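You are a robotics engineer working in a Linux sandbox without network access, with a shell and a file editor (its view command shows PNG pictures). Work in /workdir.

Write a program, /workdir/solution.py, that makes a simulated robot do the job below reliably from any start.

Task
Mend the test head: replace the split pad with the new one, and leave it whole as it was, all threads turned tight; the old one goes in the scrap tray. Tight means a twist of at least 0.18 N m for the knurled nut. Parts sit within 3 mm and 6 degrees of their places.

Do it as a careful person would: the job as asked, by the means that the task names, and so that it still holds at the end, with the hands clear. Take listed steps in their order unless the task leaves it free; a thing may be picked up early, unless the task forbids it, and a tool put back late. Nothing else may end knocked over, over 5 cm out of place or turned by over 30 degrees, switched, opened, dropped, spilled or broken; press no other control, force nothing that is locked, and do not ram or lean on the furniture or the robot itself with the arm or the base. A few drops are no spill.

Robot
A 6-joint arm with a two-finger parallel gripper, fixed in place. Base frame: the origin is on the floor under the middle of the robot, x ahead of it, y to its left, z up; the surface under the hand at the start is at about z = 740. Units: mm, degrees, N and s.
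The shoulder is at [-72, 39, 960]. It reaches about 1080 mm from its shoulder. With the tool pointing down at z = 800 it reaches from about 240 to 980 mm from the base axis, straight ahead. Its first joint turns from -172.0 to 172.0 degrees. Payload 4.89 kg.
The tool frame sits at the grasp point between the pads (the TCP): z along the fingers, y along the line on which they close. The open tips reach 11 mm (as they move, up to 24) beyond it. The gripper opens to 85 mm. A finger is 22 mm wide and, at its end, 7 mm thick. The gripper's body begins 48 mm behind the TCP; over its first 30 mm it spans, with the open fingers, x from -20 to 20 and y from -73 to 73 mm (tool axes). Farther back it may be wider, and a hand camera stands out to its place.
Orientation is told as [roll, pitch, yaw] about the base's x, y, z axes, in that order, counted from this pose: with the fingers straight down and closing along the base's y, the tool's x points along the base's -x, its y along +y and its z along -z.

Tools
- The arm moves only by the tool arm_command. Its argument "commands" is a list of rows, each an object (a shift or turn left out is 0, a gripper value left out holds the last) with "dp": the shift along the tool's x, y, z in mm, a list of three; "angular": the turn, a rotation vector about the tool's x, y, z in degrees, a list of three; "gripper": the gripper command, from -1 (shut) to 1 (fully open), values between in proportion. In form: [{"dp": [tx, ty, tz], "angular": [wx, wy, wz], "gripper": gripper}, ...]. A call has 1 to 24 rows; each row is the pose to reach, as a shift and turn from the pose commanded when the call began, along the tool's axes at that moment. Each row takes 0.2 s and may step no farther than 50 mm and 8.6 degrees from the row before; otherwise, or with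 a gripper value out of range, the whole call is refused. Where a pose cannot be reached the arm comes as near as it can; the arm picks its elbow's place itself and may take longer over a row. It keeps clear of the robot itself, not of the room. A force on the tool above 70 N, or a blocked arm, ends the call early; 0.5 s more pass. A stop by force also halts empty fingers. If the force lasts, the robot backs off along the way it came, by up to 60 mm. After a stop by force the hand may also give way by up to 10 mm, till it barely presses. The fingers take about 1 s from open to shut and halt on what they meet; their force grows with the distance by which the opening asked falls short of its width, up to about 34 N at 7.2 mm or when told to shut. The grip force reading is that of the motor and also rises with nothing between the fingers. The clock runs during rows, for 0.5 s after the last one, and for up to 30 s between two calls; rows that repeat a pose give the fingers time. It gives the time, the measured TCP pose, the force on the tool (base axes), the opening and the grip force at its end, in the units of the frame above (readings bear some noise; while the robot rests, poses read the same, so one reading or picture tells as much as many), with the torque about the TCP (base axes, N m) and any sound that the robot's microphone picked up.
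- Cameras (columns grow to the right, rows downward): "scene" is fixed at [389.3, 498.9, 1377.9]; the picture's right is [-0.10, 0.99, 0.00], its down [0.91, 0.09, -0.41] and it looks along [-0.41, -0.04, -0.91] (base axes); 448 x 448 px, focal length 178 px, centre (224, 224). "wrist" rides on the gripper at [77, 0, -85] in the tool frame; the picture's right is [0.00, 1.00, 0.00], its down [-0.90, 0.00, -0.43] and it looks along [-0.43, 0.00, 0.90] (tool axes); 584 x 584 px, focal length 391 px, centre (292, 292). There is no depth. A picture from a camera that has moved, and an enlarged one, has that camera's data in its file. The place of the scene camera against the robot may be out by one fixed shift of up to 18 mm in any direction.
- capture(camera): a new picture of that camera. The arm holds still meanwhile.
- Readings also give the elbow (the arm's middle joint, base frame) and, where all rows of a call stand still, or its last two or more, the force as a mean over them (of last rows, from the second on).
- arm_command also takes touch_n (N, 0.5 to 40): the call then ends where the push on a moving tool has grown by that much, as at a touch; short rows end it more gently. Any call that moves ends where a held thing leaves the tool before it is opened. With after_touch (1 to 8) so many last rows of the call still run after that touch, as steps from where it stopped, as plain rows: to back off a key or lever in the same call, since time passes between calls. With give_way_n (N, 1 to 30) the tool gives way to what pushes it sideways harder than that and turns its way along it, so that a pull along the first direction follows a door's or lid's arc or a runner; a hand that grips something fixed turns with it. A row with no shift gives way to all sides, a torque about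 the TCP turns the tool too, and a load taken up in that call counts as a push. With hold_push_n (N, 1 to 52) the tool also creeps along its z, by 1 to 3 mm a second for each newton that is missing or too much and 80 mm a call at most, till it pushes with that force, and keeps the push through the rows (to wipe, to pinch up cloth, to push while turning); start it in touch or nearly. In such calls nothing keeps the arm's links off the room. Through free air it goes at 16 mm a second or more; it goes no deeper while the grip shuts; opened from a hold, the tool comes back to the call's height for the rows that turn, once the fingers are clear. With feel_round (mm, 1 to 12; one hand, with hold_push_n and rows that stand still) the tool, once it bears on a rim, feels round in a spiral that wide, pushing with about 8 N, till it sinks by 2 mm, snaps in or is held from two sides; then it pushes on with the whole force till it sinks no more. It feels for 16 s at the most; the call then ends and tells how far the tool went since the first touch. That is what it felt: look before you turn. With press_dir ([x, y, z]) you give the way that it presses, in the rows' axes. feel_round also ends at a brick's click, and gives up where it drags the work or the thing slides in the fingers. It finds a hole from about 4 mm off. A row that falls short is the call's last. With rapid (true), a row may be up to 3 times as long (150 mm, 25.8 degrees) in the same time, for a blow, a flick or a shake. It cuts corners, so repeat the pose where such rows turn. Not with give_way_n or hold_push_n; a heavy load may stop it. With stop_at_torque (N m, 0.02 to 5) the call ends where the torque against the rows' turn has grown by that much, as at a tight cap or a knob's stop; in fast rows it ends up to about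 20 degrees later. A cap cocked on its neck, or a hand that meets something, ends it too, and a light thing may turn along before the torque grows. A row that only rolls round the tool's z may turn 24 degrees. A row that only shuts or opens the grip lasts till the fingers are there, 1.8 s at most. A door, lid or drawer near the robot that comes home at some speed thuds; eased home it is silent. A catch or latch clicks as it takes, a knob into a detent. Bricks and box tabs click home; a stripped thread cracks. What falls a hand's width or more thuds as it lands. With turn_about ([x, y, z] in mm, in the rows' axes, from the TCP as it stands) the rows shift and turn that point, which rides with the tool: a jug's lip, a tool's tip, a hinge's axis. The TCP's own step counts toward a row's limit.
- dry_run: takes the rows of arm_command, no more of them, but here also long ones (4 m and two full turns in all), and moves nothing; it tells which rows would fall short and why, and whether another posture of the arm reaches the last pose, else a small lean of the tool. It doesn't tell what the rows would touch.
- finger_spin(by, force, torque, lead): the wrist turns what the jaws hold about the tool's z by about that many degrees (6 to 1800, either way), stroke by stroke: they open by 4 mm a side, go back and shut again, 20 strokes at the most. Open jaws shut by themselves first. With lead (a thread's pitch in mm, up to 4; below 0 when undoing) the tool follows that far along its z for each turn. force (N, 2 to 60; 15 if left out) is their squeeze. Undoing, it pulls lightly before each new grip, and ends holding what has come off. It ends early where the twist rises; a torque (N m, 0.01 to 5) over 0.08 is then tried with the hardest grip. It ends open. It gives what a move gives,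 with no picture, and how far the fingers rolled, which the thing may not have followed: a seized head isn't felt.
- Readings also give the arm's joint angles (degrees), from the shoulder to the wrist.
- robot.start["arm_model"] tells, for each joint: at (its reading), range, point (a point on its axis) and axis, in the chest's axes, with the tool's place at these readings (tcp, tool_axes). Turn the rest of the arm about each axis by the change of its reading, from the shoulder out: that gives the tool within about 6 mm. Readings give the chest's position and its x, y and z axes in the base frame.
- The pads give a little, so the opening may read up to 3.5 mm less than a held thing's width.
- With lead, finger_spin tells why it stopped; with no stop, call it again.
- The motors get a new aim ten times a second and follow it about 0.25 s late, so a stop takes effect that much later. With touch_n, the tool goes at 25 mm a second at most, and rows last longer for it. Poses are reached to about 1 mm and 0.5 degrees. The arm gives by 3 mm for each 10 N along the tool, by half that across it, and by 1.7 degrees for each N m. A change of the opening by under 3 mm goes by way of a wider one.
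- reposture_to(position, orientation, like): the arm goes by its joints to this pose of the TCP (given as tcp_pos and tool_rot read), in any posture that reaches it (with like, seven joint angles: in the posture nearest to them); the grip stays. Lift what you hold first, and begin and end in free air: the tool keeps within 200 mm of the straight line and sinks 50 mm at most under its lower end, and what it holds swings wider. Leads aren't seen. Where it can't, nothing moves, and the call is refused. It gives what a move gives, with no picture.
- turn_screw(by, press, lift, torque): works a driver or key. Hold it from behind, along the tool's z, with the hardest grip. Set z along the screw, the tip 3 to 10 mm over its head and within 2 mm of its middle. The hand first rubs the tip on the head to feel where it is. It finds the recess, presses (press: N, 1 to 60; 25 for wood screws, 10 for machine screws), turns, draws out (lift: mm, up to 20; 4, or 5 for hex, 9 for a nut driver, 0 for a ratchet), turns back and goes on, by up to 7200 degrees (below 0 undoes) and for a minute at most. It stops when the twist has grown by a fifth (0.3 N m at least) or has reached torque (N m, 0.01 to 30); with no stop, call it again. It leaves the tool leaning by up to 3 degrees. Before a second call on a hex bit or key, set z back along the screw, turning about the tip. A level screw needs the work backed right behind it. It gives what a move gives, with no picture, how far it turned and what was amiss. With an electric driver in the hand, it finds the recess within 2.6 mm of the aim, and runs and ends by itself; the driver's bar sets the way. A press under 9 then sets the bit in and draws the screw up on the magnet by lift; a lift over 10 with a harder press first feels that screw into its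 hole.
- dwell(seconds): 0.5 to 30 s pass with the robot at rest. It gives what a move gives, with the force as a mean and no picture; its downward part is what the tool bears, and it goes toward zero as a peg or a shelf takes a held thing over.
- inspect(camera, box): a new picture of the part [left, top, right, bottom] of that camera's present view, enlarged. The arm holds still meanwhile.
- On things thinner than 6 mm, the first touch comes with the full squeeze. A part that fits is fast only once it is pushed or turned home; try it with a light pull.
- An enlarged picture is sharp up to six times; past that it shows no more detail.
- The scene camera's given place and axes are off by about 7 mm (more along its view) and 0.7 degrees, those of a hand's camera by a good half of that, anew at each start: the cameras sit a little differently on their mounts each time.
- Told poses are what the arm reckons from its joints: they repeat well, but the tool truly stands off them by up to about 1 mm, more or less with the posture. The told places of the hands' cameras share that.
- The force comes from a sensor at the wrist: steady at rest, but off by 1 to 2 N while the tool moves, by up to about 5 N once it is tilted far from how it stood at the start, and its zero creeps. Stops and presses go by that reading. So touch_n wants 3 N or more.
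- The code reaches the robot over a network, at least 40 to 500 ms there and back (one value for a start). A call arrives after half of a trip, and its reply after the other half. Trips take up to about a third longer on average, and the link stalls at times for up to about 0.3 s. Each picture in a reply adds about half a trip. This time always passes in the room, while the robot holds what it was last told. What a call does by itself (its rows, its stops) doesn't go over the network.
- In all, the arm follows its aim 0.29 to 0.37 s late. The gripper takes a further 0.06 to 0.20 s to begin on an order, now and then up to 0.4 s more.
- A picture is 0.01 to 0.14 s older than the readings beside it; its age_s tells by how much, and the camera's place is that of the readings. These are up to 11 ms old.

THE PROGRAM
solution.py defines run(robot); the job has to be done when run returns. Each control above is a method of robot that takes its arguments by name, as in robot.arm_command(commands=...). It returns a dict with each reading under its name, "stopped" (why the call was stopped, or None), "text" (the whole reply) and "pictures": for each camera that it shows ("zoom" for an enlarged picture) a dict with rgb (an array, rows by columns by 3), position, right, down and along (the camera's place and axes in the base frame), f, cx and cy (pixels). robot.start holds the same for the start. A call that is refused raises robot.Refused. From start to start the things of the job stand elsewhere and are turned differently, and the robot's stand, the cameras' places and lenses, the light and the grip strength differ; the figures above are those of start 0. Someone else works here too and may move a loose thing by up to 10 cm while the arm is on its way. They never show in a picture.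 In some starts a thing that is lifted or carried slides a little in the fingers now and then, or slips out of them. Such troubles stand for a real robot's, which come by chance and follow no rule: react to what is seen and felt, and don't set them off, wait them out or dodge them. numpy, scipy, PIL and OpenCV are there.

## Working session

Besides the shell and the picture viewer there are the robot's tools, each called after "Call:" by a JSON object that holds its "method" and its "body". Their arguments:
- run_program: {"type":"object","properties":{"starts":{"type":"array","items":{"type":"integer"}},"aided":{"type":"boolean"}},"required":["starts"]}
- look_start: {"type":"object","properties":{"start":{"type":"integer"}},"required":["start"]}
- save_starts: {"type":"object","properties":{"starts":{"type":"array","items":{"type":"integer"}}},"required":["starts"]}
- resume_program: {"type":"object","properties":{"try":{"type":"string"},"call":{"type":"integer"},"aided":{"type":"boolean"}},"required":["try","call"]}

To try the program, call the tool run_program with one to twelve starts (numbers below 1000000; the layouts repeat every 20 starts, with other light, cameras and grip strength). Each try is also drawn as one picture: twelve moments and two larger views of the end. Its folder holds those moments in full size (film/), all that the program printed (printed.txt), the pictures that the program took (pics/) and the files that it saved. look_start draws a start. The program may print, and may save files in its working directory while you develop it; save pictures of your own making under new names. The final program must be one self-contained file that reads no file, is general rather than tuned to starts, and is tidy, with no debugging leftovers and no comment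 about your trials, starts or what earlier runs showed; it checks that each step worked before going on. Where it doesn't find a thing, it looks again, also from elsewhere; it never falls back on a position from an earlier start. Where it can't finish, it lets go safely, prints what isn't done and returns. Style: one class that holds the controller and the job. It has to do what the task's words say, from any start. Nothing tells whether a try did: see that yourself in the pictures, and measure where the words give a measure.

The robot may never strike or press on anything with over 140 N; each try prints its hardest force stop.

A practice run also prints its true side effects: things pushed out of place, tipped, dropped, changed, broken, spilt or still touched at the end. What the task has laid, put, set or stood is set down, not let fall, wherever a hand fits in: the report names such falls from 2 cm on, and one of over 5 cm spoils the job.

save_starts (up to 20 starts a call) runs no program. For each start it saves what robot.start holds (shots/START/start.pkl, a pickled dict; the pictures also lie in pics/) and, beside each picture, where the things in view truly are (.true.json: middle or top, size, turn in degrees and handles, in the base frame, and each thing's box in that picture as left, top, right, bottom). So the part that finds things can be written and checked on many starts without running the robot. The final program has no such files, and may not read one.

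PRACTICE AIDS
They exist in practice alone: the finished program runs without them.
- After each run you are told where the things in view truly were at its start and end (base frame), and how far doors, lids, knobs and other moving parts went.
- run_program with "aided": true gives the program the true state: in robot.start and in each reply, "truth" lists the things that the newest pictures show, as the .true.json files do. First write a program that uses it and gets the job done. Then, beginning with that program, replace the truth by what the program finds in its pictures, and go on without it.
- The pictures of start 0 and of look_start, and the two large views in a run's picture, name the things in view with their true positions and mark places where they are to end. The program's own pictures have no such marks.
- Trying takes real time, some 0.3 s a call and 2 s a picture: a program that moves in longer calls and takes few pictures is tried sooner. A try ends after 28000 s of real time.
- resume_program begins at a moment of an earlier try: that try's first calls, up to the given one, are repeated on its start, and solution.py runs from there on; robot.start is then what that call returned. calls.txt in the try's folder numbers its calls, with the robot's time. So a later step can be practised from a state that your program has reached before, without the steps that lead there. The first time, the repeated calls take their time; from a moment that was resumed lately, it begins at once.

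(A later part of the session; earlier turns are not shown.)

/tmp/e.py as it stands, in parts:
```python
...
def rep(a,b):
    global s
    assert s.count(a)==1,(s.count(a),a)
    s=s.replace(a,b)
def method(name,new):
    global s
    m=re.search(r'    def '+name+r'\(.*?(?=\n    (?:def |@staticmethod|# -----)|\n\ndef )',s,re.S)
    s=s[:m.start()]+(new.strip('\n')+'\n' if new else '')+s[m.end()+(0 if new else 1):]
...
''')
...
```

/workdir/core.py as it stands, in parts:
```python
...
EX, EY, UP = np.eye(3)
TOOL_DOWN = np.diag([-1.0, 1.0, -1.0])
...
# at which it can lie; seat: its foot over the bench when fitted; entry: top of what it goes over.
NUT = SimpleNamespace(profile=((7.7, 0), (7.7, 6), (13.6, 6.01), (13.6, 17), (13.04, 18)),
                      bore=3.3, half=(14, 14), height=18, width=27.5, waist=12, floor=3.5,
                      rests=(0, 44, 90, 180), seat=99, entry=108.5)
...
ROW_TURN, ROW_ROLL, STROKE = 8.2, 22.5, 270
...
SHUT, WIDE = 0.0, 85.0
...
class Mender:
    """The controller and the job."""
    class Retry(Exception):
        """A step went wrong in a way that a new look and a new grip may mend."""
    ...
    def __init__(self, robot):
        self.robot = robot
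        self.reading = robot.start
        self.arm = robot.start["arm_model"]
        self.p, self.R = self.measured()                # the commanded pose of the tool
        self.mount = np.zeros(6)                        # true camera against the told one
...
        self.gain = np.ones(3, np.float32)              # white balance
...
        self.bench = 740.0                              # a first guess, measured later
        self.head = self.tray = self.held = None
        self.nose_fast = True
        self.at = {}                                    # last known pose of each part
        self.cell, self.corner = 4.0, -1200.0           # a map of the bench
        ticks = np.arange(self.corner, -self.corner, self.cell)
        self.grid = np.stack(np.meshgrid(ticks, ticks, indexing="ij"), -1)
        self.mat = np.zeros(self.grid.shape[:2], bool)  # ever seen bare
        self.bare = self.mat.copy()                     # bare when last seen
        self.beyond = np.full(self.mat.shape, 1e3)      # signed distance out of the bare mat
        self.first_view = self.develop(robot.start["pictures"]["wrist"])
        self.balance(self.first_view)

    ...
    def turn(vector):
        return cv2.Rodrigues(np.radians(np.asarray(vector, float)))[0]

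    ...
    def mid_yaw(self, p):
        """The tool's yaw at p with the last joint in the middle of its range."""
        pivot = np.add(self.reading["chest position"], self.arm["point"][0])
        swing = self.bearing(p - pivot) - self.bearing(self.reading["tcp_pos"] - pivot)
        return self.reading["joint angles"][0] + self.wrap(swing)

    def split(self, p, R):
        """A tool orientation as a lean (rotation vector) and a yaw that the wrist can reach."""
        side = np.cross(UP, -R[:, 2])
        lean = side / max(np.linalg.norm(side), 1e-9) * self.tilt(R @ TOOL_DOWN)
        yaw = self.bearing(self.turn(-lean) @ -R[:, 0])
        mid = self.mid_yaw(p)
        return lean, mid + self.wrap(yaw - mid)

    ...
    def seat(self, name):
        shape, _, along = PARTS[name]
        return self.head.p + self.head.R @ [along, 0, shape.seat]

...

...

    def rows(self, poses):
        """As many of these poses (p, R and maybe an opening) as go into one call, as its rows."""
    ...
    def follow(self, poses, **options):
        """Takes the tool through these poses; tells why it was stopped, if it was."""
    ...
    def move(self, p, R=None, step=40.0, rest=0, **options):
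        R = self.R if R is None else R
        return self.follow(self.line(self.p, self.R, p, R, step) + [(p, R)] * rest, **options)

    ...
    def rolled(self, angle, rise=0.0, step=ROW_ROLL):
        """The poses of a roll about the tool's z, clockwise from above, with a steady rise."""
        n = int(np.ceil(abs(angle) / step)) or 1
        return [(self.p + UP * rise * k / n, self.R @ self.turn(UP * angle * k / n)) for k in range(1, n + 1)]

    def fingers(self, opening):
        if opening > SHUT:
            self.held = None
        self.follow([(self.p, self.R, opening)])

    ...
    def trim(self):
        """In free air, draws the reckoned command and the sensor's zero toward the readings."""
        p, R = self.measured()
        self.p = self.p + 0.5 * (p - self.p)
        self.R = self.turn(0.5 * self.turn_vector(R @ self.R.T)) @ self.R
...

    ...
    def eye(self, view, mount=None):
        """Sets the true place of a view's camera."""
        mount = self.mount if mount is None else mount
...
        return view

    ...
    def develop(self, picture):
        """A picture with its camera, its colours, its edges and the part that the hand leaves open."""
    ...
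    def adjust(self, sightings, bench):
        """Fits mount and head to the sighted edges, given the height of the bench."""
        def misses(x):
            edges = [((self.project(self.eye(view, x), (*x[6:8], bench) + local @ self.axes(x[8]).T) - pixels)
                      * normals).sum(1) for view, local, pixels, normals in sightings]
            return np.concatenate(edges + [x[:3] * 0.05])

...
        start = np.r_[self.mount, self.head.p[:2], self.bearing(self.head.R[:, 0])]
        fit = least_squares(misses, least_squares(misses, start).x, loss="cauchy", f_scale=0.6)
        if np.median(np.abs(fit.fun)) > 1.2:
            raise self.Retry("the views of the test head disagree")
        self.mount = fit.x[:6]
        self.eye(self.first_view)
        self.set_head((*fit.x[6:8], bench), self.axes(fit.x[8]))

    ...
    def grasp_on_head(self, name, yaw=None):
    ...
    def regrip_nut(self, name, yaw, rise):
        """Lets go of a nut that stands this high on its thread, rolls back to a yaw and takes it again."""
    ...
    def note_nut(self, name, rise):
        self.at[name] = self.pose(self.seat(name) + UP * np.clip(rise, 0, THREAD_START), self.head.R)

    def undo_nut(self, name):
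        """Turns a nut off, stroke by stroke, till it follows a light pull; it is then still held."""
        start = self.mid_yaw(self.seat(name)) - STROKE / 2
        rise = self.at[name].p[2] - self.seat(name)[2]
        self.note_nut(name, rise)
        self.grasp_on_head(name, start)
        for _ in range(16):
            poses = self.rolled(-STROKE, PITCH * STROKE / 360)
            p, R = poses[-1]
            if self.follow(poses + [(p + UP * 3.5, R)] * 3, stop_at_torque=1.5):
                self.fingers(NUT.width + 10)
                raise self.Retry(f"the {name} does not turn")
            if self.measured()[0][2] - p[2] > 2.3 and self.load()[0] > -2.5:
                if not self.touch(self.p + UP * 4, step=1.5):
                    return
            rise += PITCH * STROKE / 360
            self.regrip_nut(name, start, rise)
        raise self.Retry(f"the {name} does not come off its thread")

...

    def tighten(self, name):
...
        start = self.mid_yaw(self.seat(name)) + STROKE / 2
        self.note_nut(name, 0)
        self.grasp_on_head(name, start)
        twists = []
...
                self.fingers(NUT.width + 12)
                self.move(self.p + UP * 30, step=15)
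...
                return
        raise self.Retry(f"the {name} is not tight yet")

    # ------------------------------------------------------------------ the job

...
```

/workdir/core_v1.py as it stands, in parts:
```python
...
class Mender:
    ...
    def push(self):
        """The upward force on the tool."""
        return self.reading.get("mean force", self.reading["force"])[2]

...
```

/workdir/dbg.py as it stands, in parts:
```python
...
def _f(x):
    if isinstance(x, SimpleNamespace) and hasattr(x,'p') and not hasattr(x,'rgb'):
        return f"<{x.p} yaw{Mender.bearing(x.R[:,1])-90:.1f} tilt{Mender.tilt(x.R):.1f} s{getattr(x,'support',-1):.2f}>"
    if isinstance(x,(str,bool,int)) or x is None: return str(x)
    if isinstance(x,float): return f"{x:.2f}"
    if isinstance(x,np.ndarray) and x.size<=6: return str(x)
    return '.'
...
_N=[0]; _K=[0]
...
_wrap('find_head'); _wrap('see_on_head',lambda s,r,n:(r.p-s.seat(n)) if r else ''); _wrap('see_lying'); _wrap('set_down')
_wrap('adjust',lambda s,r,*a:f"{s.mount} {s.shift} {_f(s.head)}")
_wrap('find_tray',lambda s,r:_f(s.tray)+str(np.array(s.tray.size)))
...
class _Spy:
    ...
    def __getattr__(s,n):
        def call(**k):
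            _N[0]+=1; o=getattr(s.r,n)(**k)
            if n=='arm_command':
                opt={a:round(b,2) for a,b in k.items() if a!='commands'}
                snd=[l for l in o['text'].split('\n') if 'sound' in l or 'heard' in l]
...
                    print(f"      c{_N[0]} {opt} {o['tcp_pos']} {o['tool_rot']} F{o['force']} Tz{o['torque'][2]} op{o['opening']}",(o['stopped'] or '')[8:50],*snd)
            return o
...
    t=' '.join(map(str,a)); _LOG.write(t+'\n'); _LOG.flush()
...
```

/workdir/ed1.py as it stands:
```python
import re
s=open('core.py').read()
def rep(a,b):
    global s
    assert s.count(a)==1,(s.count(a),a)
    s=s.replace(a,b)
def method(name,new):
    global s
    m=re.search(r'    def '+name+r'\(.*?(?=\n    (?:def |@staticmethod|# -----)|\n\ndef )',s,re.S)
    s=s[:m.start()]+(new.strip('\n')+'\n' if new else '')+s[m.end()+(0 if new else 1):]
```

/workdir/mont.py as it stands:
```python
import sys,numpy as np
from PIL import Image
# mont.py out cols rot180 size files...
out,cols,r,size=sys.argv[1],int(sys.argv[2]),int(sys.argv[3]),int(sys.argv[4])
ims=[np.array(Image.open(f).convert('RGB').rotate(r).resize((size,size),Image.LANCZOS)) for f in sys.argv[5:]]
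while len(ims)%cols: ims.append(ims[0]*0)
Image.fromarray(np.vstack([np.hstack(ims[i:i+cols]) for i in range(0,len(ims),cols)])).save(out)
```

```bash
cd /workdir && cat > off3.py <<'EOF'
import pickle,numpy as np,sys
from scipy.spatial.transform import Rotation as Ro
np.set_printoptions(suppress=True,precision=2,linewidth=200)
for f in sys.argv[1:]:
    L=pickle.load(open(f,'rb'))
    Rs=[Ro.from_euler('xyz',l[4],degrees=True).as_matrix()@np.diag([-1,1,-1.]) for l in L]
    A=np.vstack([np.c_[l[6],np.eye(3)[:,:2]] for l in L]); y=np.concatenate([l[5]-l[3] for l in L])
    x=np.linalg.lstsq(A,y,rcond=None)[0]; print(f,x)
    M=Ro.from_matrix([R.T@l[6] for R,l in zip(Rs,L)]).mean().as_matrix(); print(M@x[:3])
    for R,l in zip(Rs,L):
        print(np.array(l[3]).round(),int(l[4][2]),'err',np.array(l[3])-l[0],'settle',np.array(l[3])-l[1],'b',l[5]-l[3]-l[6]@x[:3],'rot',Ro.from_matrix(l[6]@(R@M).T).as_rotvec(degrees=True))
EOF
python3 off3.py runs/017_start0/L.pkl runs/017_start15/L.pkl
```

```text
runs/017_start0/L.pkl [   0.05  -33.35 -108.75   -1.42    0.08]
[ 76.88   0.03 -83.83]
[ 204.  667. 1040.] 103 err [ 0.24 -0.11  0.15] settle [-0.1  0.   0.1] b [-1.33  0.04  0.03] rot [ 0.02 -0.01  0.01]
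[ 204.  667. 1040.] 103 err [ 0.24 -0.11  0.15] settle [-0.1  0.   0.1] b [-1.32  0.05  0.14] rot [ 0.03 -0.01  0.  ]
[ 225.  684. 1028.] 104 err [-0.15 -0.07 -0.07] settle [0. 0. 0.] b [-1.57  0.06 -0.36] rot [-0.07 -0.04  0.  ]
[ 228.  681. 1028.] 5 err [-0.18 -0.06 -0.32] settle [ 0.   0.  -0.1] b [-1.29  0.17  0.05] rot [ 0.03 -0.08 -0.04]
[ 220.  667. 1003.] 65 err [0.2  0.04 0.08] settle [0.  0.  0.1] b [-1.49  0.06 -0.3 ] rot [-0.06 -0.08  0.01]
[164. 694. 923.] -54 err [-0.22  0.22  0.08] settle [0.1 0.1 0.1] b [-1.21 -0.06  0.14] rot [-0.02 -0.1   0.01]
[270. 693. 923.] -54 err [0.1  0.04 0.08] settle [-0.1  0.   0. ] b [-1.44  0.13  0.03] rot [-0.02 -0.09  0.  ]
[284. 666. 923.] 65 err [-0.24 -0.21  0.03] settle [-0.2  0.   0. ] b [-1.39  0.41  0.29] rot [ 0.04 -0.07  0.01]
[154. 668. 923.] 65 err [ 0.24  0.32 -0.07] settle [0.4 0.  0. ] b [-1.77 -0.27 -0.11] rot [-0.06 -0.06  0.05]
[294. 681. 923.] -175 err [ 0.29 -0.24  0.08] settle [-0.2  0.1  0.1] b [-1.46  0.18  0.24] rot [-0.06 -0.03  0.03]
[187. 683. 923.] -174 err [ 0.05  0.12 -0.12] settle [ 0.3  0.  -0.1] b [-1.37  0.16  0.29] rot [-0.07 -0.1  -0.02]
[ 53. 614. 875.] -38 err [-0.03 -0.23  0.1 ] settle [0.1 0.  0.2] b [-1.39 -0.08  0.  ] rot [-0.01  0.01  0.  ]
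[ 33. 668. 875.] 80 err [ 0.22  0.21 -0.25] settle [ 0.  -0.1 -0.4] b [-1.47  0.04  0.06] rot [ 0.   -0.03 -0.02]
[ -3. 622. 874.] -158 err [ 0.17 -0.17 -0.35] settle [0.2 0.2 0. ] b [-1.51  0.13  0.26] rot [-0.   -0.01  0.04]
[244. 456. 875.] -61 err [ 0.14 -0.09  0.2 ] settle [-0.2  0.2  0. ] b [-1.47  0.24  0.16] rot [-0.04 -0.01 -0.08]
[246. 513. 875.] 55 err [-0.06  0.52  0.15] settle [ 0.1 -0.1  0. ] b [-1.4  -0.11 -0.07] rot [-0.06 -0.02  0.04]
[194. 486. 875.] 176 err [ 0.22 -0.26  0.15] settle [0.2 0.  0.1] b [-1.41  0.34 -0.08] rot [-0.01 -0.07 -0.02]
[433. 503. 875.] -79 err [-0.01  0.61  0.05] settle [-0.3  0.3  0.1] b [-1.45 -0.02 -0.07] rot [-0.02 -0.03 -0.08]
[451. 557. 875.] 43 err [-0.19 -0.06  0.3 ] settle [ 0.2 -0.1  0.1] b [-1.44  0.19 -0.25] rot [-0.02  0.    0.01]
[396. 544. 875.] 163 err [0.22 0.16 0.05] settle [0.2 0.1 0. ] b [-1.42 -0.08 -0.11] rot [ 0.   -0.03  0.05]
[438. 654. 875.] -70 err [0.05 0.11 0.1 ] settle [ 0.  -0.1  0.1] b [-1.27  0.06 -0.25] rot [-0.06 -0.07 -0.06]
[448. 711. 874.] 51 err [-0.11  0.05 -0.35] settle [-0.1 -0.1  0. ] b [-1.35  0.08  0.12] rot [-0.02 -0.   -0.  ]
[395. 690. 875.] 172 err [-0.05  0.81  0.15] settle [-0.2  1.   0.2] b [-1.36  0.18 -0.22] rot [-0.05 -0.06  0.05]
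runs/017_start15/L.pkl [  -0.01  -33.42 -108.43    1.83    0.69]
[ 76.84  -0.04 -83.48]
[ 183.  487. 1040.] 103 err [-0.06 -0.11  0.  ] settle [-0.1  0.   0. ] b [1.78 1.04 0.11] rot [ 0.07 -0.01 -0.02]
[ 183.  487. 1040.] 103 err [-0.06 -0.21  0.  ] settle [-0.1 -0.1  0. ] b [1.69 1.13 0.1 ] rot [ 0.06 -0.01 -0.03]
[ 278.  538. 1025.] 92 err [-0.13  0.17  0.08] settle [-0.1  0.1  0.1] b [ 1.91  0.6  -0.02] rot [-0.01  0.05 -0.04]
[ 270.  523. 1000.] 54 err [0.27 0.13 0.08] settle [ 0.1 -0.1  0. ] b [1.86 0.45 0.15] rot [0.02 0.04 0.02]
[219. 549. 920.] -65 err [0.13 0.2  0.18] settle [ 0.  -0.1  0. ] b [ 1.68  0.67 -0.  ] rot [ 0.    0.03 -0.03]
[324. 548. 920.] -65 err [-0.35 -0.18 -0.07] settle [-0.2  0.1  0.1] b [ 2.01  0.56 -0.03] rot [ 0.    0.07 -0.05]
[334. 522. 920.] 54 err [ 0.    0.08 -0.07] settle [0.  0.1 0. ] b [1.96 0.48 0.44] rot [0.11 0.01 0.05]
[204. 522. 920.] 54 err [ 0.2  -0.51 -0.17] settle [ 0.2 -0.1 -0.1] b [1.64 0.73 0.03] rot [0.01 0.04 0.03]
[346. 533. 920.] 173 err [-0.24 -0.04  0.13] settle [-0.4  0.   0. ] b [ 2.26  0.78 -0.1 ] rot [-0.01 -0.02  0.01]
[240. 534. 920.] 175 err [ 0.19 -0.07 -0.02] settle [ 0.3  0.  -0.2] b [ 1.57  0.31 -0.03] rot [ 0.01 -0.03 -0.02]
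[102. 462. 875.] -46 err [-0.08 -0.03  0.25] settle [0.1 0.  0.2] b [ 1.7   0.81 -0.17] rot [-0.   -0.02 -0.04]
[ 90. 517. 875.] 71 err [ 0.12 -0.03 -0.05] settle [ 0.1 -0.1  0.1] b [ 1.93  0.65 -0.23] rot [0.   0.04 0.06]
[ 47. 479. 875.] -167 err [-0.01 -0.02 -0.05] settle [ 0.1  0.  -0.1] b [ 1.64  0.61 -0.13] rot [ 0.03 -0.03  0.06]
[286. 304. 874.] -79 err [ 0.61  0.19 -0.4 ] settle [ 0.7  0.4 -0.2] b [ 1.74  0.67 -0.27] rot [-0.   -0.02 -0.05]
[306. 356. 875.] 36 err [ 0.02  0.28 -0.1 ] settle [ 0.  -0.1  0.1] b [1.6  0.58 0.15] rot [0.01 0.07 0.07]
[249. 348. 875.] 158 err [ 0.24 -0.12 -0.05] settle [0.3 0.  0. ] b [ 1.59  0.73 -0.07] rot [0.04 0.02 0.03]
[476. 353. 920.] -97 err [ 0.13 -0.11 -0.2 ] settle [0. 0. 0.] b [1.99 0.77 0.32] rot [ 0.08  0.01 -0.09]
[508. 402. 905.] 28 err [-0.17  0.12  0.15] settle [0.  0.  0.1] b [2.08 0.63 0.12] rot [0.05 0.03 0.01]
[451. 403. 875.] 149 err [ 0.23 -0.07  0.35] settle [ 0.1 -0.1  0.4] b [ 1.83  0.78 -0.11] rot [0.07 0.   0.01]
[484. 503. 876.] -81 err [ 0.03 -0.1   0.4 ] settle [ 0.  -0.3  0.1] b [ 1.96  0.9  -0.23] rot [-0.02  0.05  0.  ]
[504. 557. 890.] 40 err [-0.35 -0.3   0.2 ] settle [ 0.  -0.1  0.1] b [ 1.73  0.72 -0.06] rot [-0.04  0.05  0.02]
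[448. 547. 875.] 161 err [-0.   -0.    0.15] settle [ 0.  -0.1  0. ] b [2.02 0.63 0.02] rot [ 0.08  0.02 -0.01]
```

```bash
cd /workdir && cat ed1.py - > /tmp/e.py <<'EOF'
rep('(13.7, 6.01), (13.7, 17), (13.14, 18)','(13.6, 6.01), (13.6, 17), (13.04, 18)')
rep('SNUG, TIGHT = 0.08, 0.3             # N m','SNUG, TIGHT = 0.08, 0.27            # N m; the task asks for 0.18')
rep('''        self.gain = np.ones(3''','''        self.shift = np.zeros(3)                        # told camera against the told tool
        self.gain = np.ones(3''')
rep('''        self.idle_push = 0.0                            # the force sensor's zero''',
    '''        self.idle = np.zeros(2)                         # the sensor's zero of push and twist''')
method('push','''
    def load(self):
        """The upward push on the tool and the twist against a clockwise turn."""
        return (self.reading.get("mean force", self.reading["force"])[2], self.reading["torque"][2]) - self.idle
''')
rep('self.idle_push += 0.4 * (self.push() - self.idle_push)','self.idle += 0.4 * self.load()')
rep("the force's zero","the sensor's zero")
rep('self.push() > self.idle_push - 2.5','self.load()[0] > -2.5')
rep('''        view.p, view.R = view.told.p + view.told.R @ mount[:3], view.told.R @ self.turn(mount[3:6])
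''','''        view.p = view.told.p - self.shift + view.told.R @ mount[:3]
        view.R = view.told.R @ self.turn(mount[3:6])
''')
rep('''        start = np.r_[self.mount, self.head.p[:2]''','''        views = [view for view, *_ in sightings]
        self.shift[:2] = np.linalg.lstsq(np.vstack([np.c_[EX, EY, view.told.R] for view in views]),
                                         np.concatenate([view.told.p - view.tool.p for view in views]), rcond=None)[0][:2]
        start = np.r_[self.mount, self.head.p[:2]''')
method('tighten','''
    def tighten(self, name):
        """Turns a snug nut on in small steps till the twist, read at rest, shows that it is tight."""
        start = self.mid_yaw(self.seat(name)) + STROKE / 2
        self.note_nut(name, 0)
        self.grasp_on_head(name, start)
        twists = []
        for _ in range(120):
            if self.split(self.p, self.R)[1] < start - STROKE + 15:
                self.regrip_nut(name, start, 0)
            angle = np.interp(max(twists, default=TIGHT), (0.04, 0.1, TIGHT), (20, 7, 3))
            poses = self.rolled(angle, step=angle / 1.9)
            self.follow(poses + poses[-1:])
            twists.append(self.load()[1])
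            if sum(twist > TIGHT for twist in twists) == 3 or twists[-1] > 1.4 * TIGHT:
                self.fingers(NUT.width + 12)
                self.move(self.p + UP * 30, step=15)
                print(f"The {name} is tight at {twists[-1]:.2f} N m.")
                return
        raise self.Retry(f"the {name} is not tight yet")
''')
method('twist','')
open('core.py','w').write(s)
EOF
python3 /tmp/e.py && python3 - <<'EOF'
s=open('/workdir/dbg.py').read()
s=s.replace('f"{s.mount} {_f(s.head)}"','f"{s.mount} {s.shift} {_f(s.head)}"')
s=s.replace("if o['stopped'] or snd or 'stop_at_torque' in k or 'hold_push_n' in k:","if o['stopped'] or snd or 'stop_at_torque' in k:")
s=s.replace("import pickle\n","""import pickle
_rec=Mender.recover
def _r(self):
    if 'truth' in self.reading: print('   TRUTH',' | '.join(f"{t['name'][:8]} {t.get('centre')} y{t['yaw']} t{t.get('tilt')}" for t in self.reading['truth'] if t['name'][:4] in ('knur','pad ','cent','spli','new ')))
    return _rec(self)
Mender.recover=_r
import builtins
_LOG=open('log.txt','w'); _OUT=[]
def print(*a):
    t=' '.join(map(str,a)); _LOG.write(t+'\\n'); _LOG.flush()
    if not t.startswith((' ','[')): builtins.print(f"c{_N[0]}",t)
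""")
open('/workdir/dbg.py','w').write(s)
EOF
cat core.py dbg.py > solution.py; python3 -c "import core"; python3 -m pyflakes core.py 2>&1 | head
```

```text
python3.13: No module named pyflakes
```

Call:
{"method": "run_program", "body": {"starts": [0,1,2,10,11,15], "aided": true}}

```text
start 0: the program ran to its end; ended at 683 s after 289 calls; force stops 0; side effects: none; picture: runs/018_start0/film.png
truly, at the start (base frame, mm): backing ring middle [228.0, 685.0, 816.0], turned 0.0 degrees; new pad middle [355.0, 533.0, 752.0], turned -57.0 degrees; pad holder middle [228.0, 685.0, 834.0], turned 0.0 degrees; centring nose middle [228.0, 685.0, 855.0], turned 0.0 degrees; knurled nut middle [175.0, 685.0, 848.0], turned 0.0 degrees; knurled nut middle [281.0, 685.0, 848.0], turned 0.0 degrees; split pad middle [228.0, 685.0, 832.0], turned 0.0 degrees; scrap top [461.0, 643.0, 744.0], turned -172.0 degrees
truly, at the end (base frame, mm): new pad middle [228.0, 685.0, 832.0], turned -57.0 degrees; pad holder middle [228.0, 684.0, 834.0], turned -1.0 degrees; centring nose middle [228.0, 685.0, 855.0], turned -15.0 degrees; knurled nut middle [175.0, 685.0, 847.0], turned 142.0 degrees; knurled nut middle [281.0, 685.0, 848.0], turned -146.0 degrees; split pad middle [461.0, 643.0, 756.0], turned 0.0 degrees; scrap top [461.0, 643.0, 744.0], turned -172.0 degrees; leaflet middle [270.0, 890.0, 873.0], turned 13.0 degrees; scrap tray middle [461.0, 643.0, 753.0], turned -172.0 degrees
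c268 The second nut is tight at 0.42 N m.
c287 The first nut is tight at 0.30 N m.
c287 The test head is mended and the split pad is in the scrap tray.

start 1: the program ran to its end; ended at 629 s after 292 calls; force stops 0; side effects: none; picture: runs/018_start1/film.png
truly, at the start (base frame, mm): new pad middle [389.0, 584.0, 752.0], turned -18.0 degrees; pad holder middle [328.0, 685.0, 834.0], turned 0.0 degrees; centring nose middle [328.0, 685.0, 855.0], turned 0.0 degrees; knurled nut middle [275.0, 685.0, 848.0], turned 0.0 degrees; knurled nut middle [381.0, 685.0, 848.0], turned 0.0 degrees; scrap top [585.0, 657.0, 744.0], turned 103.0 degrees
truly, at the end (base frame, mm): new pad middle [328.0, 685.0, 832.0], turned -18.0 degrees; pad holder middle [328.0, 684.0, 834.0], turned 0.0 degrees; centring nose middle [328.0, 685.0, 855.0], turned 0.0 degrees; knurled nut middle [275.0, 685.0, 847.0], turned 145.0 degrees; knurled nut middle [381.0, 685.0, 848.0], turned -151.0 degrees; leaflet middle [245.0, 919.0, 873.0], turned 5.0 degrees; scrap tray middle [585.0, 657.0, 753.0], turned 103.0 degrees
c272 The second nut is tight at 0.53 N m.
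c290 The first nut is tight at 0.32 N m.
c290 The test head is mended and the split pad is in the scrap tray.

start 2: the program ran to its end; ended at 732 s after 316 calls; force stops 0; side effects: none; picture: runs/018_start2/film.png
truly, at the start (base frame, mm): new pad middle [624.0, 470.0, 752.0], turned 176.0 degrees; pad holder middle [378.0, 635.0, 834.0], turned 0.0 degrees; centring nose middle [378.0, 635.0, 855.0], turned 0.0 degrees; knurled nut middle [325.0, 635.0, 848.0], turned 0.0 degrees; knurled nut middle [431.0, 635.0, 848.0], turned 0.0 degrees; split pad middle [378.0, 635.0, 832.0], turned 0.0 degrees; scrap top [547.0, 674.0, 744.0], turned -44.0 degrees
truly, at the end (base frame, mm): new pad middle [378.0, 635.0, 832.0], turned 177.0 degrees; pad holder middle [378.0, 634.0, 834.0], turned 0.0 degrees; centring nose middle [378.0, 635.0, 855.0], turned -1.0 degrees; knurled nut middle [325.0, 635.0, 847.0], turned 138.0 degrees; knurled nut middle [431.0, 635.0, 848.0], turned -144.0 degrees; split pad middle [548.0, 675.0, 756.0], turned 0.0 degrees; scrap top [547.0, 674.0, 744.0], turned -44.0 degrees; leaflet middle [294.0, 930.0, 873.0], turned 8.0 degrees; scrap tray middle [547.0, 674.0, 753.0], turned -44.0 degrees
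c216 Trying again: the second nut is no longer where it was seen.
c288 The second nut is tight at 0.50 N m.
c314 The first nut is tight at 0.34 N m.
c314 The test head is mended and the split pad is in the scrap tray.

start 10: the program ran to its end; ended at 712 s after 292 calls; force stops 0; side effects: none; picture: runs/018_start10/film.png
truly, at the start (base frame, mm): backing ring middle [178.0, 685.0, 816.0], turned 0.0 degrees; new pad middle [179.0, 771.0, 752.0], turned 24.0 degrees; pad holder middle [178.0, 685.0, 834.0], turned 0.0 degrees; centring nose middle [178.0, 685.0, 855.0], turned 0.0 degrees; knurled nut middle [125.0, 685.0, 848.0], turned 0.0 degrees; knurled nut middle [231.0, 685.0, 848.0], turned 0.0 degrees; split pad middle [178.0, 685.0, 832.0], turned 0.0 degrees; scrap top [410.0, 643.0, 744.0], turned -130.0 degrees; scrap tray middle [410.0, 643.0, 753.0], turned -130.0 degrees
truly, at the end (base frame, mm): new pad middle [178.0, 685.0, 832.0], turned 49.0 degrees; pad holder middle [178.0, 684.0, 834.0], turned 0.0 degrees; centring nose middle [178.0, 685.0, 855.0], turned -1.0 degrees; knurled nut middle [125.0, 685.0, 847.0], turned 148.0 degrees; knurled nut middle [231.0, 685.0, 848.0], turned -166.0 degrees; split pad middle [411.0, 643.0, 756.0], turned 0.0 degrees; scrap top [410.0, 643.0, 744.0], turned -130.0 degrees; leaflet middle [143.0, 935.0, 873.0], turned -5.0 degrees; scrap tray middle [410.0, 643.0, 753.0], turned -130.0 degrees
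c271 The second nut is tight at 0.42 N m.
c290 The first nut is tight at 0.31 N m.
c290 The test head is mended and the split pad is in the scrap tray.

start 11: the program ran to its end; ended at 693 s after 295 calls; force stops 0; side effects: none; picture: runs/018_start11/film.png
truly, at the start (base frame, mm): new pad middle [363.0, 869.0, 752.0], turned 79.0 degrees; pad holder middle [278.0, 685.0, 834.0], turned 0.0 degrees; centring nose middle [278.0, 685.0, 855.0], turned 0.0 degrees; knurled nut middle [225.0, 685.0, 848.0], turned 0.0 degrees; knurled nut middle [331.0, 685.0, 848.0], turned 0.0 degrees; scrap top [455.0, 628.0, 744.0], turned 97.0 degrees
truly, at the end (base frame, mm): new pad middle [278.0, 685.0, 832.0], turned 79.0 degrees; pad holder middle [278.0, 685.0, 834.0], turned -1.0 degrees; centring nose middle [278.0, 685.0, 855.0], turned 0.0 degrees; knurled nut middle [225.0, 685.0, 847.0], turned 136.0 degrees; knurled nut middle [331.0, 685.0, 848.0], turned 136.0 degrees; split pad middle [454.0, 628.0, 756.0], turned 0.0 degrees; scrap top [455.0, 628.0, 744.0], turned 97.0 degrees; scrap tray middle [455.0, 628.0, 753.0], turned 97.0 degrees; leaflet middle [359.0, 1039.0, 873.0], turned 5.0 degrees
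c272 The second nut is tight at 0.42 N m.
c293 The first nut is tight at 0.41 N m.
c293 The test head is mended and the split pad is in the scrap tray.

start 15: the program ran to its end; ended at 675 s after 299 calls; force stops 0; side effects: none; picture: runs/018_start15/film.png
truly, at the start (base frame, mm): new pad middle [445.0, 383.0, 752.0], turned 67.0 degrees; pad holder middle [278.0, 535.0, 834.0], turned 0.0 degrees; centring nose middle [278.0, 535.0, 855.0], turned 0.0 degrees; knurled nut middle [225.0, 535.0, 848.0], turned 0.0 degrees; knurled nut middle [331.0, 535.0, 848.0], turned 0.0 degrees; split pad middle [278.0, 535.0, 832.0], turned 0.0 degrees; scrap top [498.0, 595.0, 744.0], turned 0.0 degrees
truly, at the end (base frame, mm): new pad middle [278.0, 535.0, 832.0], turned 67.0 degrees; pad holder middle [277.0, 534.0, 834.0], turned 0.0 degrees; centring nose middle [278.0, 535.0, 855.0], turned 0.0 degrees; knurled nut middle [225.0, 535.0, 847.0], turned 143.0 degrees; knurled nut middle [331.0, 535.0, 848.0], turned -153.0 degrees; scrap top [498.0, 595.0, 744.0], turned 0.0 degrees; scrap tray middle [498.0, 595.0, 753.0], turned 0.0 degrees; leaflet middle [402.0, 831.0, 873.0], turned -18.0 degrees
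c275 The second nut is tight at 0.38 N m.
c297 The first nut is tight at 0.36 N m.
c297 The test head is mended and the split pad is in the scrap tray.
```

```bash
cd /workdir && cp core.py core_v2.py && cut -c1-170 runs/018_start0/log.txt | grep -v "stop_at_torque': 1.5" | awk '!/0.08\}/ || /grew/' 
```

```text
[0 c0] == survey
  [3 c3] find_head -> <[225.65 680.91 743.37] yaw-0.5 tilt0.0 s0.70> 
  [9 c7] find_tray -> . <[450.31 642.61 743.37] yaw7.7 tilt0.0 s-1.00>[131.59  99.28]
  [28 c21] adjust . 743.15 -> None [-2.4   1.78  1.85 -0.26  0.06 -0.55] [-1.4   0.11  0.  ] <[228.55 684.82 743.15] yaw0.1 tilt0.0 s-1.00>
      c23 {'touch_n': 4.0} [175.5, 685.2, 880.3] [0.0, 0.1, -174.5] F[-1.2, 0.0, 0.6] Tz0.0 op0.0 in row 19: the force on the tool changed b
  [38 c25] adjust . 739.80 -> None [-2.39  0.33  4.88 -0.26  0.06 -0.55] [-1.4   0.11  0.  ] <[228.56 684.82 739.8 ] yaw0.1 tilt0.0 s-1.00>
  [44 c30] see_lying new pad [351.4  536.66 739.8 ] -> <[356.33 532.97 739.8 ] yaw0.0 tilt0.0 s0.81> 
[44 c30] == remove first nut False
      c55 {'touch_n': 4.0} [176.4, 544.1, 766.5] [-0.1, 0.0, -155.4] F[-0.3, 0.5, 1.3] Tz0.01 op27.7 in row 6: the force on the tool changed by
  [143 c57] set_down [176.  544.  739.8] -> True 
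[143 c57] == remove second nut False
      c82 {'touch_n': 4.0} [264.2, 540.0, 765.0] [0.0, 0.0, -166.7] F[0.4, -1.0, 0.7] Tz0.01 op26.9 in row 7: the force on the tool changed by
  [244 c84] set_down [264.  540.  739.8] -> True 
[244 c84] == remove holder False
      c91 {'touch_n': 4.0} [31.7, 651.8, 762.8] [0.0, 0.0, 0.4] F[-0.2, -0.2, 0.8] Tz0.01 op44.1 in row 6: the force on the tool changed by
  [267 c93] set_down [ 32.  652.  739.8] -> True 
[267 c93] == remove nose False
      c97 {'touch_n': 35} [228.4, 684.8, 886.1] [0.0, 0.0, 0.4] F[-0.3, -0.1, -0.3] Tz0.0 op20.7  heard: pop
      c100 {'touch_n': 4.0} [92.0, 563.5, 765.2] [0.0, 0.0, 0.4] F[0.3, 0.1, 1.0] Tz0.02 op20.3 in row 6: the force on the tool changed by
  [286 c102] set_down [ 92.  564.  739.8] -> True 
[286 c102] == remove split pad False
  [300 c108] find_tray -> . <[462.02 642.71 739.8 ] yaw8.0 tilt0.0 s-1.00>[119.49  99.99]
      c111 {'touch_n': 4.0} [461.8, 642.8, 778.1] [0.0, 0.2, 0.4] F[0.0, 0.4, 0.6] Tz0.01 op26.5 in row 6: the force on the tool changed by
  [309 c113] set_down [462.02 642.71 743.8 ] -> True 
  [311 c115] find_tray -> . <[462.18 642.73 739.8 ] yaw8.2 tilt0.0 s-1.00>[120.07  99.99]
  [313 c118] see_lying split pad [461.06 642.79 739.8 ] -> <[462.32 642.81 743.8 ] yaw0.0 tilt0.0 s0.81> 
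[313 c118] == install new pad
  [316 c121] see_lying new pad [352.92 532.68 739.8 ] -> <[355.35 532.93 739.8 ] yaw0.0 tilt0.0 s0.85> 
  [325 c127] see_held -> None [-0.32  0.25 34.99] lean -0.4 s0.91
  [329 c129] see_held -> None [-0.37 -0.05 35.12] lean -0.3 s0.86
      c132 {'touch_n': 5} [228.4, 684.9, 854.4] [-0.2, 0.5, 0.3] F[0.0, -0.2, 0.5] Tz0.01 op26.5 in row 22: the force on the tool changed b
  [342 c136] see_on_head new pad -> <[228.56 684.71 818.64] yaw0.1 tilt0.0 s0.81> [ 0.   -0.11 -1.16]
[342 c136] == install nose
  [345 c139] see_lying nose [ 91.81 563.37 739.8 ] -> <[ 92.71 563.32 739.8 ] yaw0.0 tilt0.0 s0.83> 
  [354 c145] see_held -> None [ 0.4  -0.35 25.28] lean -0.1 s0.87
  [358 c147] see_held -> None [ 0.45 -0.15 24.21] lean -0.1 s0.82
      c150 {'touch_n': 5} [228.6, 684.8, 870.2] [-0.1, 0.1, 0.3] F[-1.1, -1.6, 0.3] Tz0.0 op20.3 in row 9: the force on the tool changed by heard: snap
  [369 c155] see_on_head nose -> <[228.56 684.81 845.83] yaw0.1 tilt0.0 s0.85> [ 0.   -0.01  0.03]
[369 c155] == install holder
  [372 c158] see_lying holder [ 33.42 651.82 739.8 ] -> <[ 32.53 651.71 739.8 ] yaw0.3 tilt0.0 s0.74> 
  [382 c164] see_held -> None [ 0.    0.14 22.9 ] lean -0.3 s0.75
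  [385 c166] see_held -> None [ 0.18 -0.29 24.  ] lean -0.4 s0.75
      c169 {'touch_n': 5} [228.8, 685.3, 851.9] [0.0, 0.7, -0.2] F[-0.2, -0.1, -0.2] Tz0.0 op44.1 in row 22: the force on the tool changed b
  [398 c173] see_on_head holder -> <[228.56 685.29 828.23] yaw0.1 tilt0.0 s0.53> [-0.    0.47 -0.57]
[398 c173] == install first nut
  [401 c176] see_lying first nut [177.93 543.95 739.8 ] -> <[176.7  543.88 739.8 ] yaw0.0 tilt0.0 s0.66> 
  [412 c182] see_held -> None [-0.77 -0.02 27.5 ] lean -1.5 s0.89
  [416 c184] see_held -> None [-0.7  -0.23 27.81] lean -1.4 s0.89
      c187 {'touch_n': 5} [175.0, 684.6, 870.7] [-0.2, 1.4, -158.4] F[-0.7, -0.1, 0.8] Tz0.02 op27.3 in row 6: the force on the tool changed by
      c188 {'stop_at_torque': 0.16} [176.1, 684.9, 870.0] [0.0, 1.4, 9.6] F[3.2, -0.4, -1.0] Tz0.04 op27.3 
      c204 {'stop_at_torque': 0.08} [175.6, 684.9, 865.5] [0.0, 0.0, 42.8] F[0.0, 0.0, 0.9] Tz-0.1 op28.1 in row 9: the torque grew by the amount as
  [507 c208] see_on_head first nut -> <[175.53 684.8  838.39] yaw0.1 tilt0.0 s0.71> [-0.03  0.03 -0.41]
[507 c208] == install second nut
  [510 c211] see_lying second nut [264.57 540.69 739.8 ] -> <[263.78 539.96 739.8 ] yaw0.0 tilt0.0 s0.70> 
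  [520 c217] see_held -> None [-1.74  0.14 27.7 ] lean -1.3 s0.90
  [524 c219] see_held -> None [-1.18 -0.02 27.51] lean -1.0 s0.88
      c222 {'touch_n': 5} [281.8, 685.0, 871.2] [0.1, 1.0, -166.3] F[0.2, 0.3, 1.0] Tz0.01 op27.3 in row 6: the force on the tool changed by
      c223 {'stop_at_torque': 0.16} [281.1, 684.8, 870.9] [0.0, 0.8, 1.8] F[0.1, 1.3, 0.8] Tz0.02 op27.3 
      c237 {'stop_at_torque': 0.08} [280.9, 685.1, 865.5] [0.0, 0.1, -39.9] F[-1.3, -1.0, 0.3] Tz-0.07 op28.1 in row 12: the torque grew by the amount a
  [602 c241] see_on_head second nut -> <[281.34 684.61 839.19] yaw0.1 tilt0.0 s0.76> [-0.22 -0.26  0.39]
[602 c241] == tighten second nut
The second nut is tight at 0.42 N m.
[647 c268] == tighten first nut
The first nut is tight at 0.30 N m.
The test head is mended and the split pad is in the scrap tray.
   TRUTH new pad [228.0, 685.0, 832.0] y-57.0 t0 | pad hold [228.0, 684.0, 834.0] y-1.0 t0 | centring [228.0, 685.0, 855.0] y-15.0 t0 | knurled  [175.0, 685.0, 847.0] y14
[678 c287] == recover
```

View /workdir/runs/018_start1/film.png

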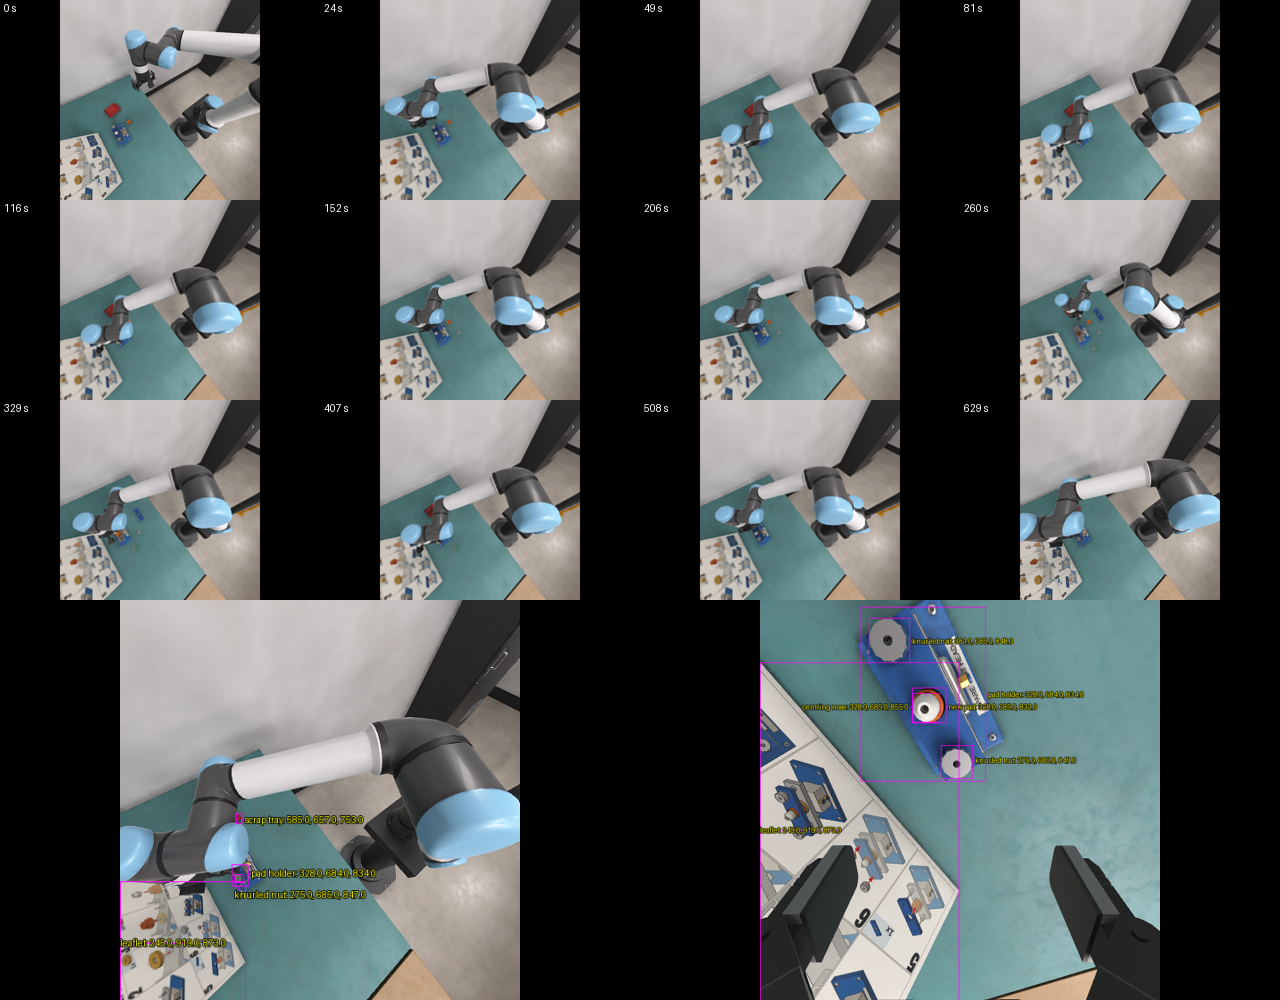

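```bash
cd /workdir && for s in 1 2 10 11 15; do echo "== $s"; grep -h "see_held" runs/018_start$s/log.txt | sed 's/.*None//' | paste - - | cut -c1-120; grep -h "see_on_head\|see_lying" runs/018_start$s/log.txt | sed -E 's/.*(see_[a-z_]+) ([a-z ]+) .*(s[01]\.[0-9]+)>(.*)/\2 \3\4/' | tr '\n' ';'; echo; done; python3 mont.py a.png 4 0 400 runs/018_start0/fit_{184,176,178,208,173,166,147,136}.jpg
```

```text
== 1
 [-0.26  0.31 35.39] lean -0.3 s0.87	 [-0.75 -0.03 35.46] lean -0.3 s0.88
 [-0.44  0.11 24.56] lean 0.1 s0.89	 [-0.16 -0.01 24.47] lean 0.2 s0.84
 [-0.87  0.35 22.62] lean -0.1 s0.72	 [-0.89  0.08 22.76] lean -0.4 s0.77
 [-1.67  0.22 27.36] lean -1.5 s0.89	 [-0.73  0.27 26.99] lean -0.8 s0.84
 [-1.68 -0.12 26.81] lean -0.7 s0.89	 [-1.32 -0.01 26.99] lean -0.8 s0.88
new pad s0.86 ;split pad s0.86 ;new pad s0.88 ;new pad s0.77 [0.11 0.42 0.16];nose s0.82 ;nose s0.82 [ 0.    0.15 -0.19];holder s0.78 ;holder s0.52 [-0.   -0.18 -0.63];first nut s0.66 ;first nut s0.73 [ 0.16 -0.21 -0.16];second nut s0.71 ;second nut s0.76 [0.05 0.07 0.76];
== 2
 [ 1.81  0.23 36.01] lean 7.4 s0.84	 [ 1.45 -0.21 36.14] lean 7.4 s0.84
 [ 1.59  0.27 36.  ] lean 7.2 s0.85	 [ 0.59  0.27 25.65] lean 0.6 s0.83
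 [ 0.47 -0.55 25.32] lean 0.6 s0.82	 [-0.91  0.24 23.43] lean -0.1 s0.70
 [-0.54  0.38 23.67] lean -0.0 s0.70	 [-1.54 -0.09 26.98] lean -0.8 s0.87
 [-1.69 -0.12 27.45] lean -0.9 s0.86	 [-1.74  0.12 27.31] lean -1.5 s0.88
 [-1.88 -0.17 27.44] lean -1.6 s0.89	
new pad s0.77 ;split pad s0.80 ;new pad s0.84 ;new pad s0.79 [-0.21 -0.21 -0.11];nose s0.80 ;nose s0.73 [0.15 0.15 0.19];holder s0.64 ;holder s0.52 [ 0.    0.06 -0.3 ];first nut s0.66 ;first nut s0.76 [ 0.05 -0.1   0.21];second nut s0.68 ;second nut s0.64 ;second nut s0.75 [0.06 0.13 0.63];
== 10
 [-1.66 -0.08 35.05] lean -7.0 s0.83	 [-1.92  0.17 35.22] lean -6.9 s0.83
 [ 0.08  0.08 25.28] lean 0.1 s0.87	 [-0.05  0.14 24.87] lean 0.2 s0.87
 [-0.09  0.15 23.51] lean -0.5 s0.76	 [-0.19 -0.23 23.2 ] lean -0.6 s0.79
 [-0.39  0.13 27.28] lean -1.1 s0.89	 [-0.86 -0.02 27.25] lean -1.2 s0.88
 [-0.86 -0.02 27.08] lean -1.0 s0.90	 [-1.02 -0.18 26.78] lean -1.0 s0.90
new pad s0.85 ;split pad s0.81 ;new pad s0.86 ;new pad s0.84 [ 0.11  0.05 -0.41];nose s0.83 ;nose s0.75 [-0.08 -0.05  0.18];holder s0.62 ;holder s0.53 [ 0.    0.62 -0.67];first nut s0.68 ;first nut s0.71 [ 0.06 -0.05 -0.23];second nut s0.70 ;second nut s0.78 [0.   0.02 0.6 ];
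== 11
 [ 1.83  0.46 35.46] lean 6.8 s0.90	 [ 2.18  0.07 36.  ] lean 6.9 s0.89
 [ 0.17  0.39 25.  ] lean 0.1 s0.88	 [ 0.54  0.3  25.34] lean 0.3 s0.84
 [-0.51  0.3  22.79] lean 0.0 s0.74	 [-0.59  0.17 23.01] lean 0.0 s0.78
 [-0.95  0.08 26.99] lean -1.0 s0.89	 [-1.21 -0.03 27.01] lean -1.1 s0.89
 [ 0.18 -0.01 27.64] lean -0.4 s0.89	 [ 0.16 -0.   27.29] lean -0.5 s0.90
new pad s0.85 ;split pad s0.84 ;new pad s0.87 ;new pad s0.75 [-0.19  0.7   0.98];nose s0.85 ;nose s0.84 [-0.01  0.04  0.01];holder s0.72 ;holder s0.53 [ 0.    0.84 -0.71];first nut s0.67 ;first nut s0.77 [-0.12  0.22 -0.21];second nut s0.71 ;second nut s0.76 [-0.03 -0.03  0.43];
== 15
 [ 2.64  0.17 35.82] lean 6.7 s0.90	 [ 2.52  0.24 35.28] lean 6.7 s0.86
 [ 0.21  0.21 24.58] lean -0.0 s0.87	 [ 0.   -0.07 24.67] lean 0.1 s0.83
 [-0.9   0.22 23.96] lean -0.5 s0.78	 [-0.94  0.08 24.08] lean -0.6 s0.79
 [-1.34  0.06 27.04] lean -1.4 s0.87	 [-1.29  0.   27.36] lean -1.3 s0.87
 [-1.83  0.22 27.86] lean -1.4 s0.88	 [-1.87  0.06 28.  ] lean -1.5 s0.86
new pad s0.83 ;split pad s0.79 ;new pad s0.86 ;new pad s0.82 [-0.    0.55 -0.59];nose s0.81 ;nose s0.81 [ 0.   -0.01 -0.69];holder s0.78 ;holder s0.54 [-0.   -0.22 -1.06];first nut s0.67 ;first nut s0.74 [-0.06  0.09 -0.67];second nut s0.71 ;second nut s0.77 [0.13 0.11 0.02];
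```

View /workdir/a.png

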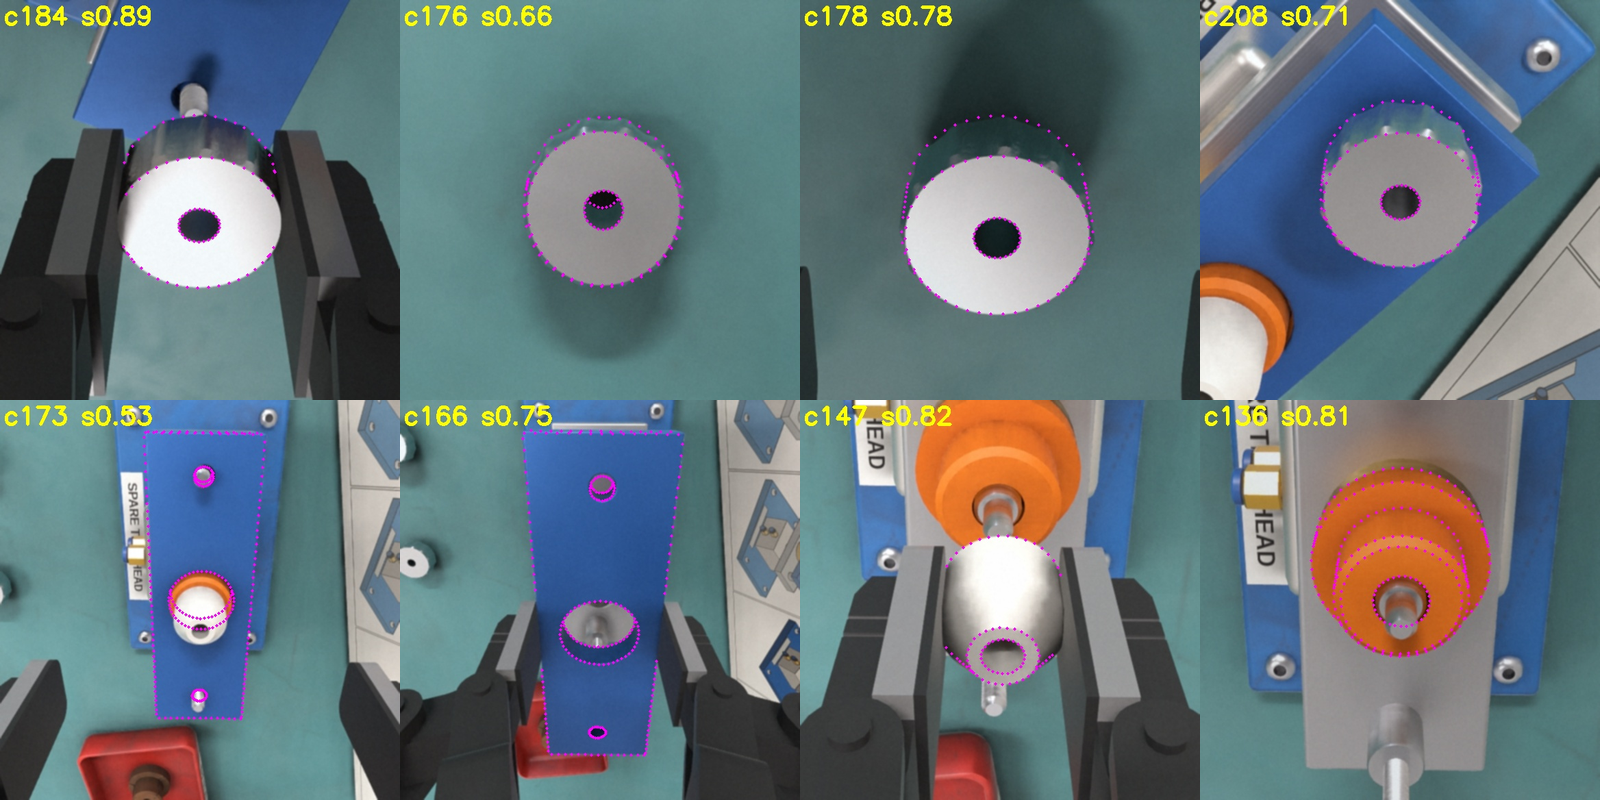

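```bash
cd /workdir && ls runs/018_start0/pics | tail -24 | tr '\n' ' '; cat runs/018_start0/pics/$(ls runs/018_start0/pics | grep json | tail -1); cat > off4.py <<'EOF'
import pickle, json, glob, numpy as np, types, sys
from PIL import Image
import core
from core import *
np.set_printoptions(suppress=True,precision=2,linewidth=200)
def load(run):
    f=sorted(glob.glob(run+'/state_*.pkl'),key=lambda f:int(f.split('_')[-1][:-4]))[-1]
    m=Mender.__new__(Mender); m.__dict__.update(pickle.load(open(f,'rb'))[2])
    t=np.arange(m.corner,-m.corner,m.cell); m.grid=np.stack(np.meshgrid(t,t,indexing='ij'),-1)
    return m
def pic(m,f,opening):
    j=json.load(open(f[:-4]+'.json')); j['rgb']=np.array(Image.open(f).convert('RGB'))
    R=np.transpose([j[k] for k in('right','down','along')]); s=m.first_view
    Rt=R@s.told.R.T@s.tool.R; pt=j['position']-m.shift+R@s.told.R.T@(s.tool.p-s.told.p+m.shift)
    m.reading=dict(m.reading,tcp_pos=pt,tool_rot=Rotation.from_matrix(Rt@TOOL_DOWN).as_euler('xyz',degrees=True),opening=opening)
    m.p,m.R=pt,Rt
    return m.develop(j)
EOF
```

```text
211_wrist.json 211_wrist.png 212_zoom.json 212_zoom.png 214_zoom.json 214_zoom.png 218_zoom.json 218_zoom.png 220_zoom.json 220_zoom.png 248_zoom.json 248_zoom.png 250_wrist.json 250_wrist.png 251_zoom.json 251_zoom.png 253_zoom.json 253_zoom.png 257_zoom.json 257_zoom.png 259_zoom.json 259_zoom.png 284_zoom.json 284_zoom.png {"position": [221.4, 734.2, 989.0], "right": [0.6388, 0.7694, 0.0002], "down": [0.6946, -0.5767, 0.43], "along": [0.331, -0.2745, -0.9028], "f": 1269.3, "cx": 279.0, "cy": 197.9, "age_s": 0.024}
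```

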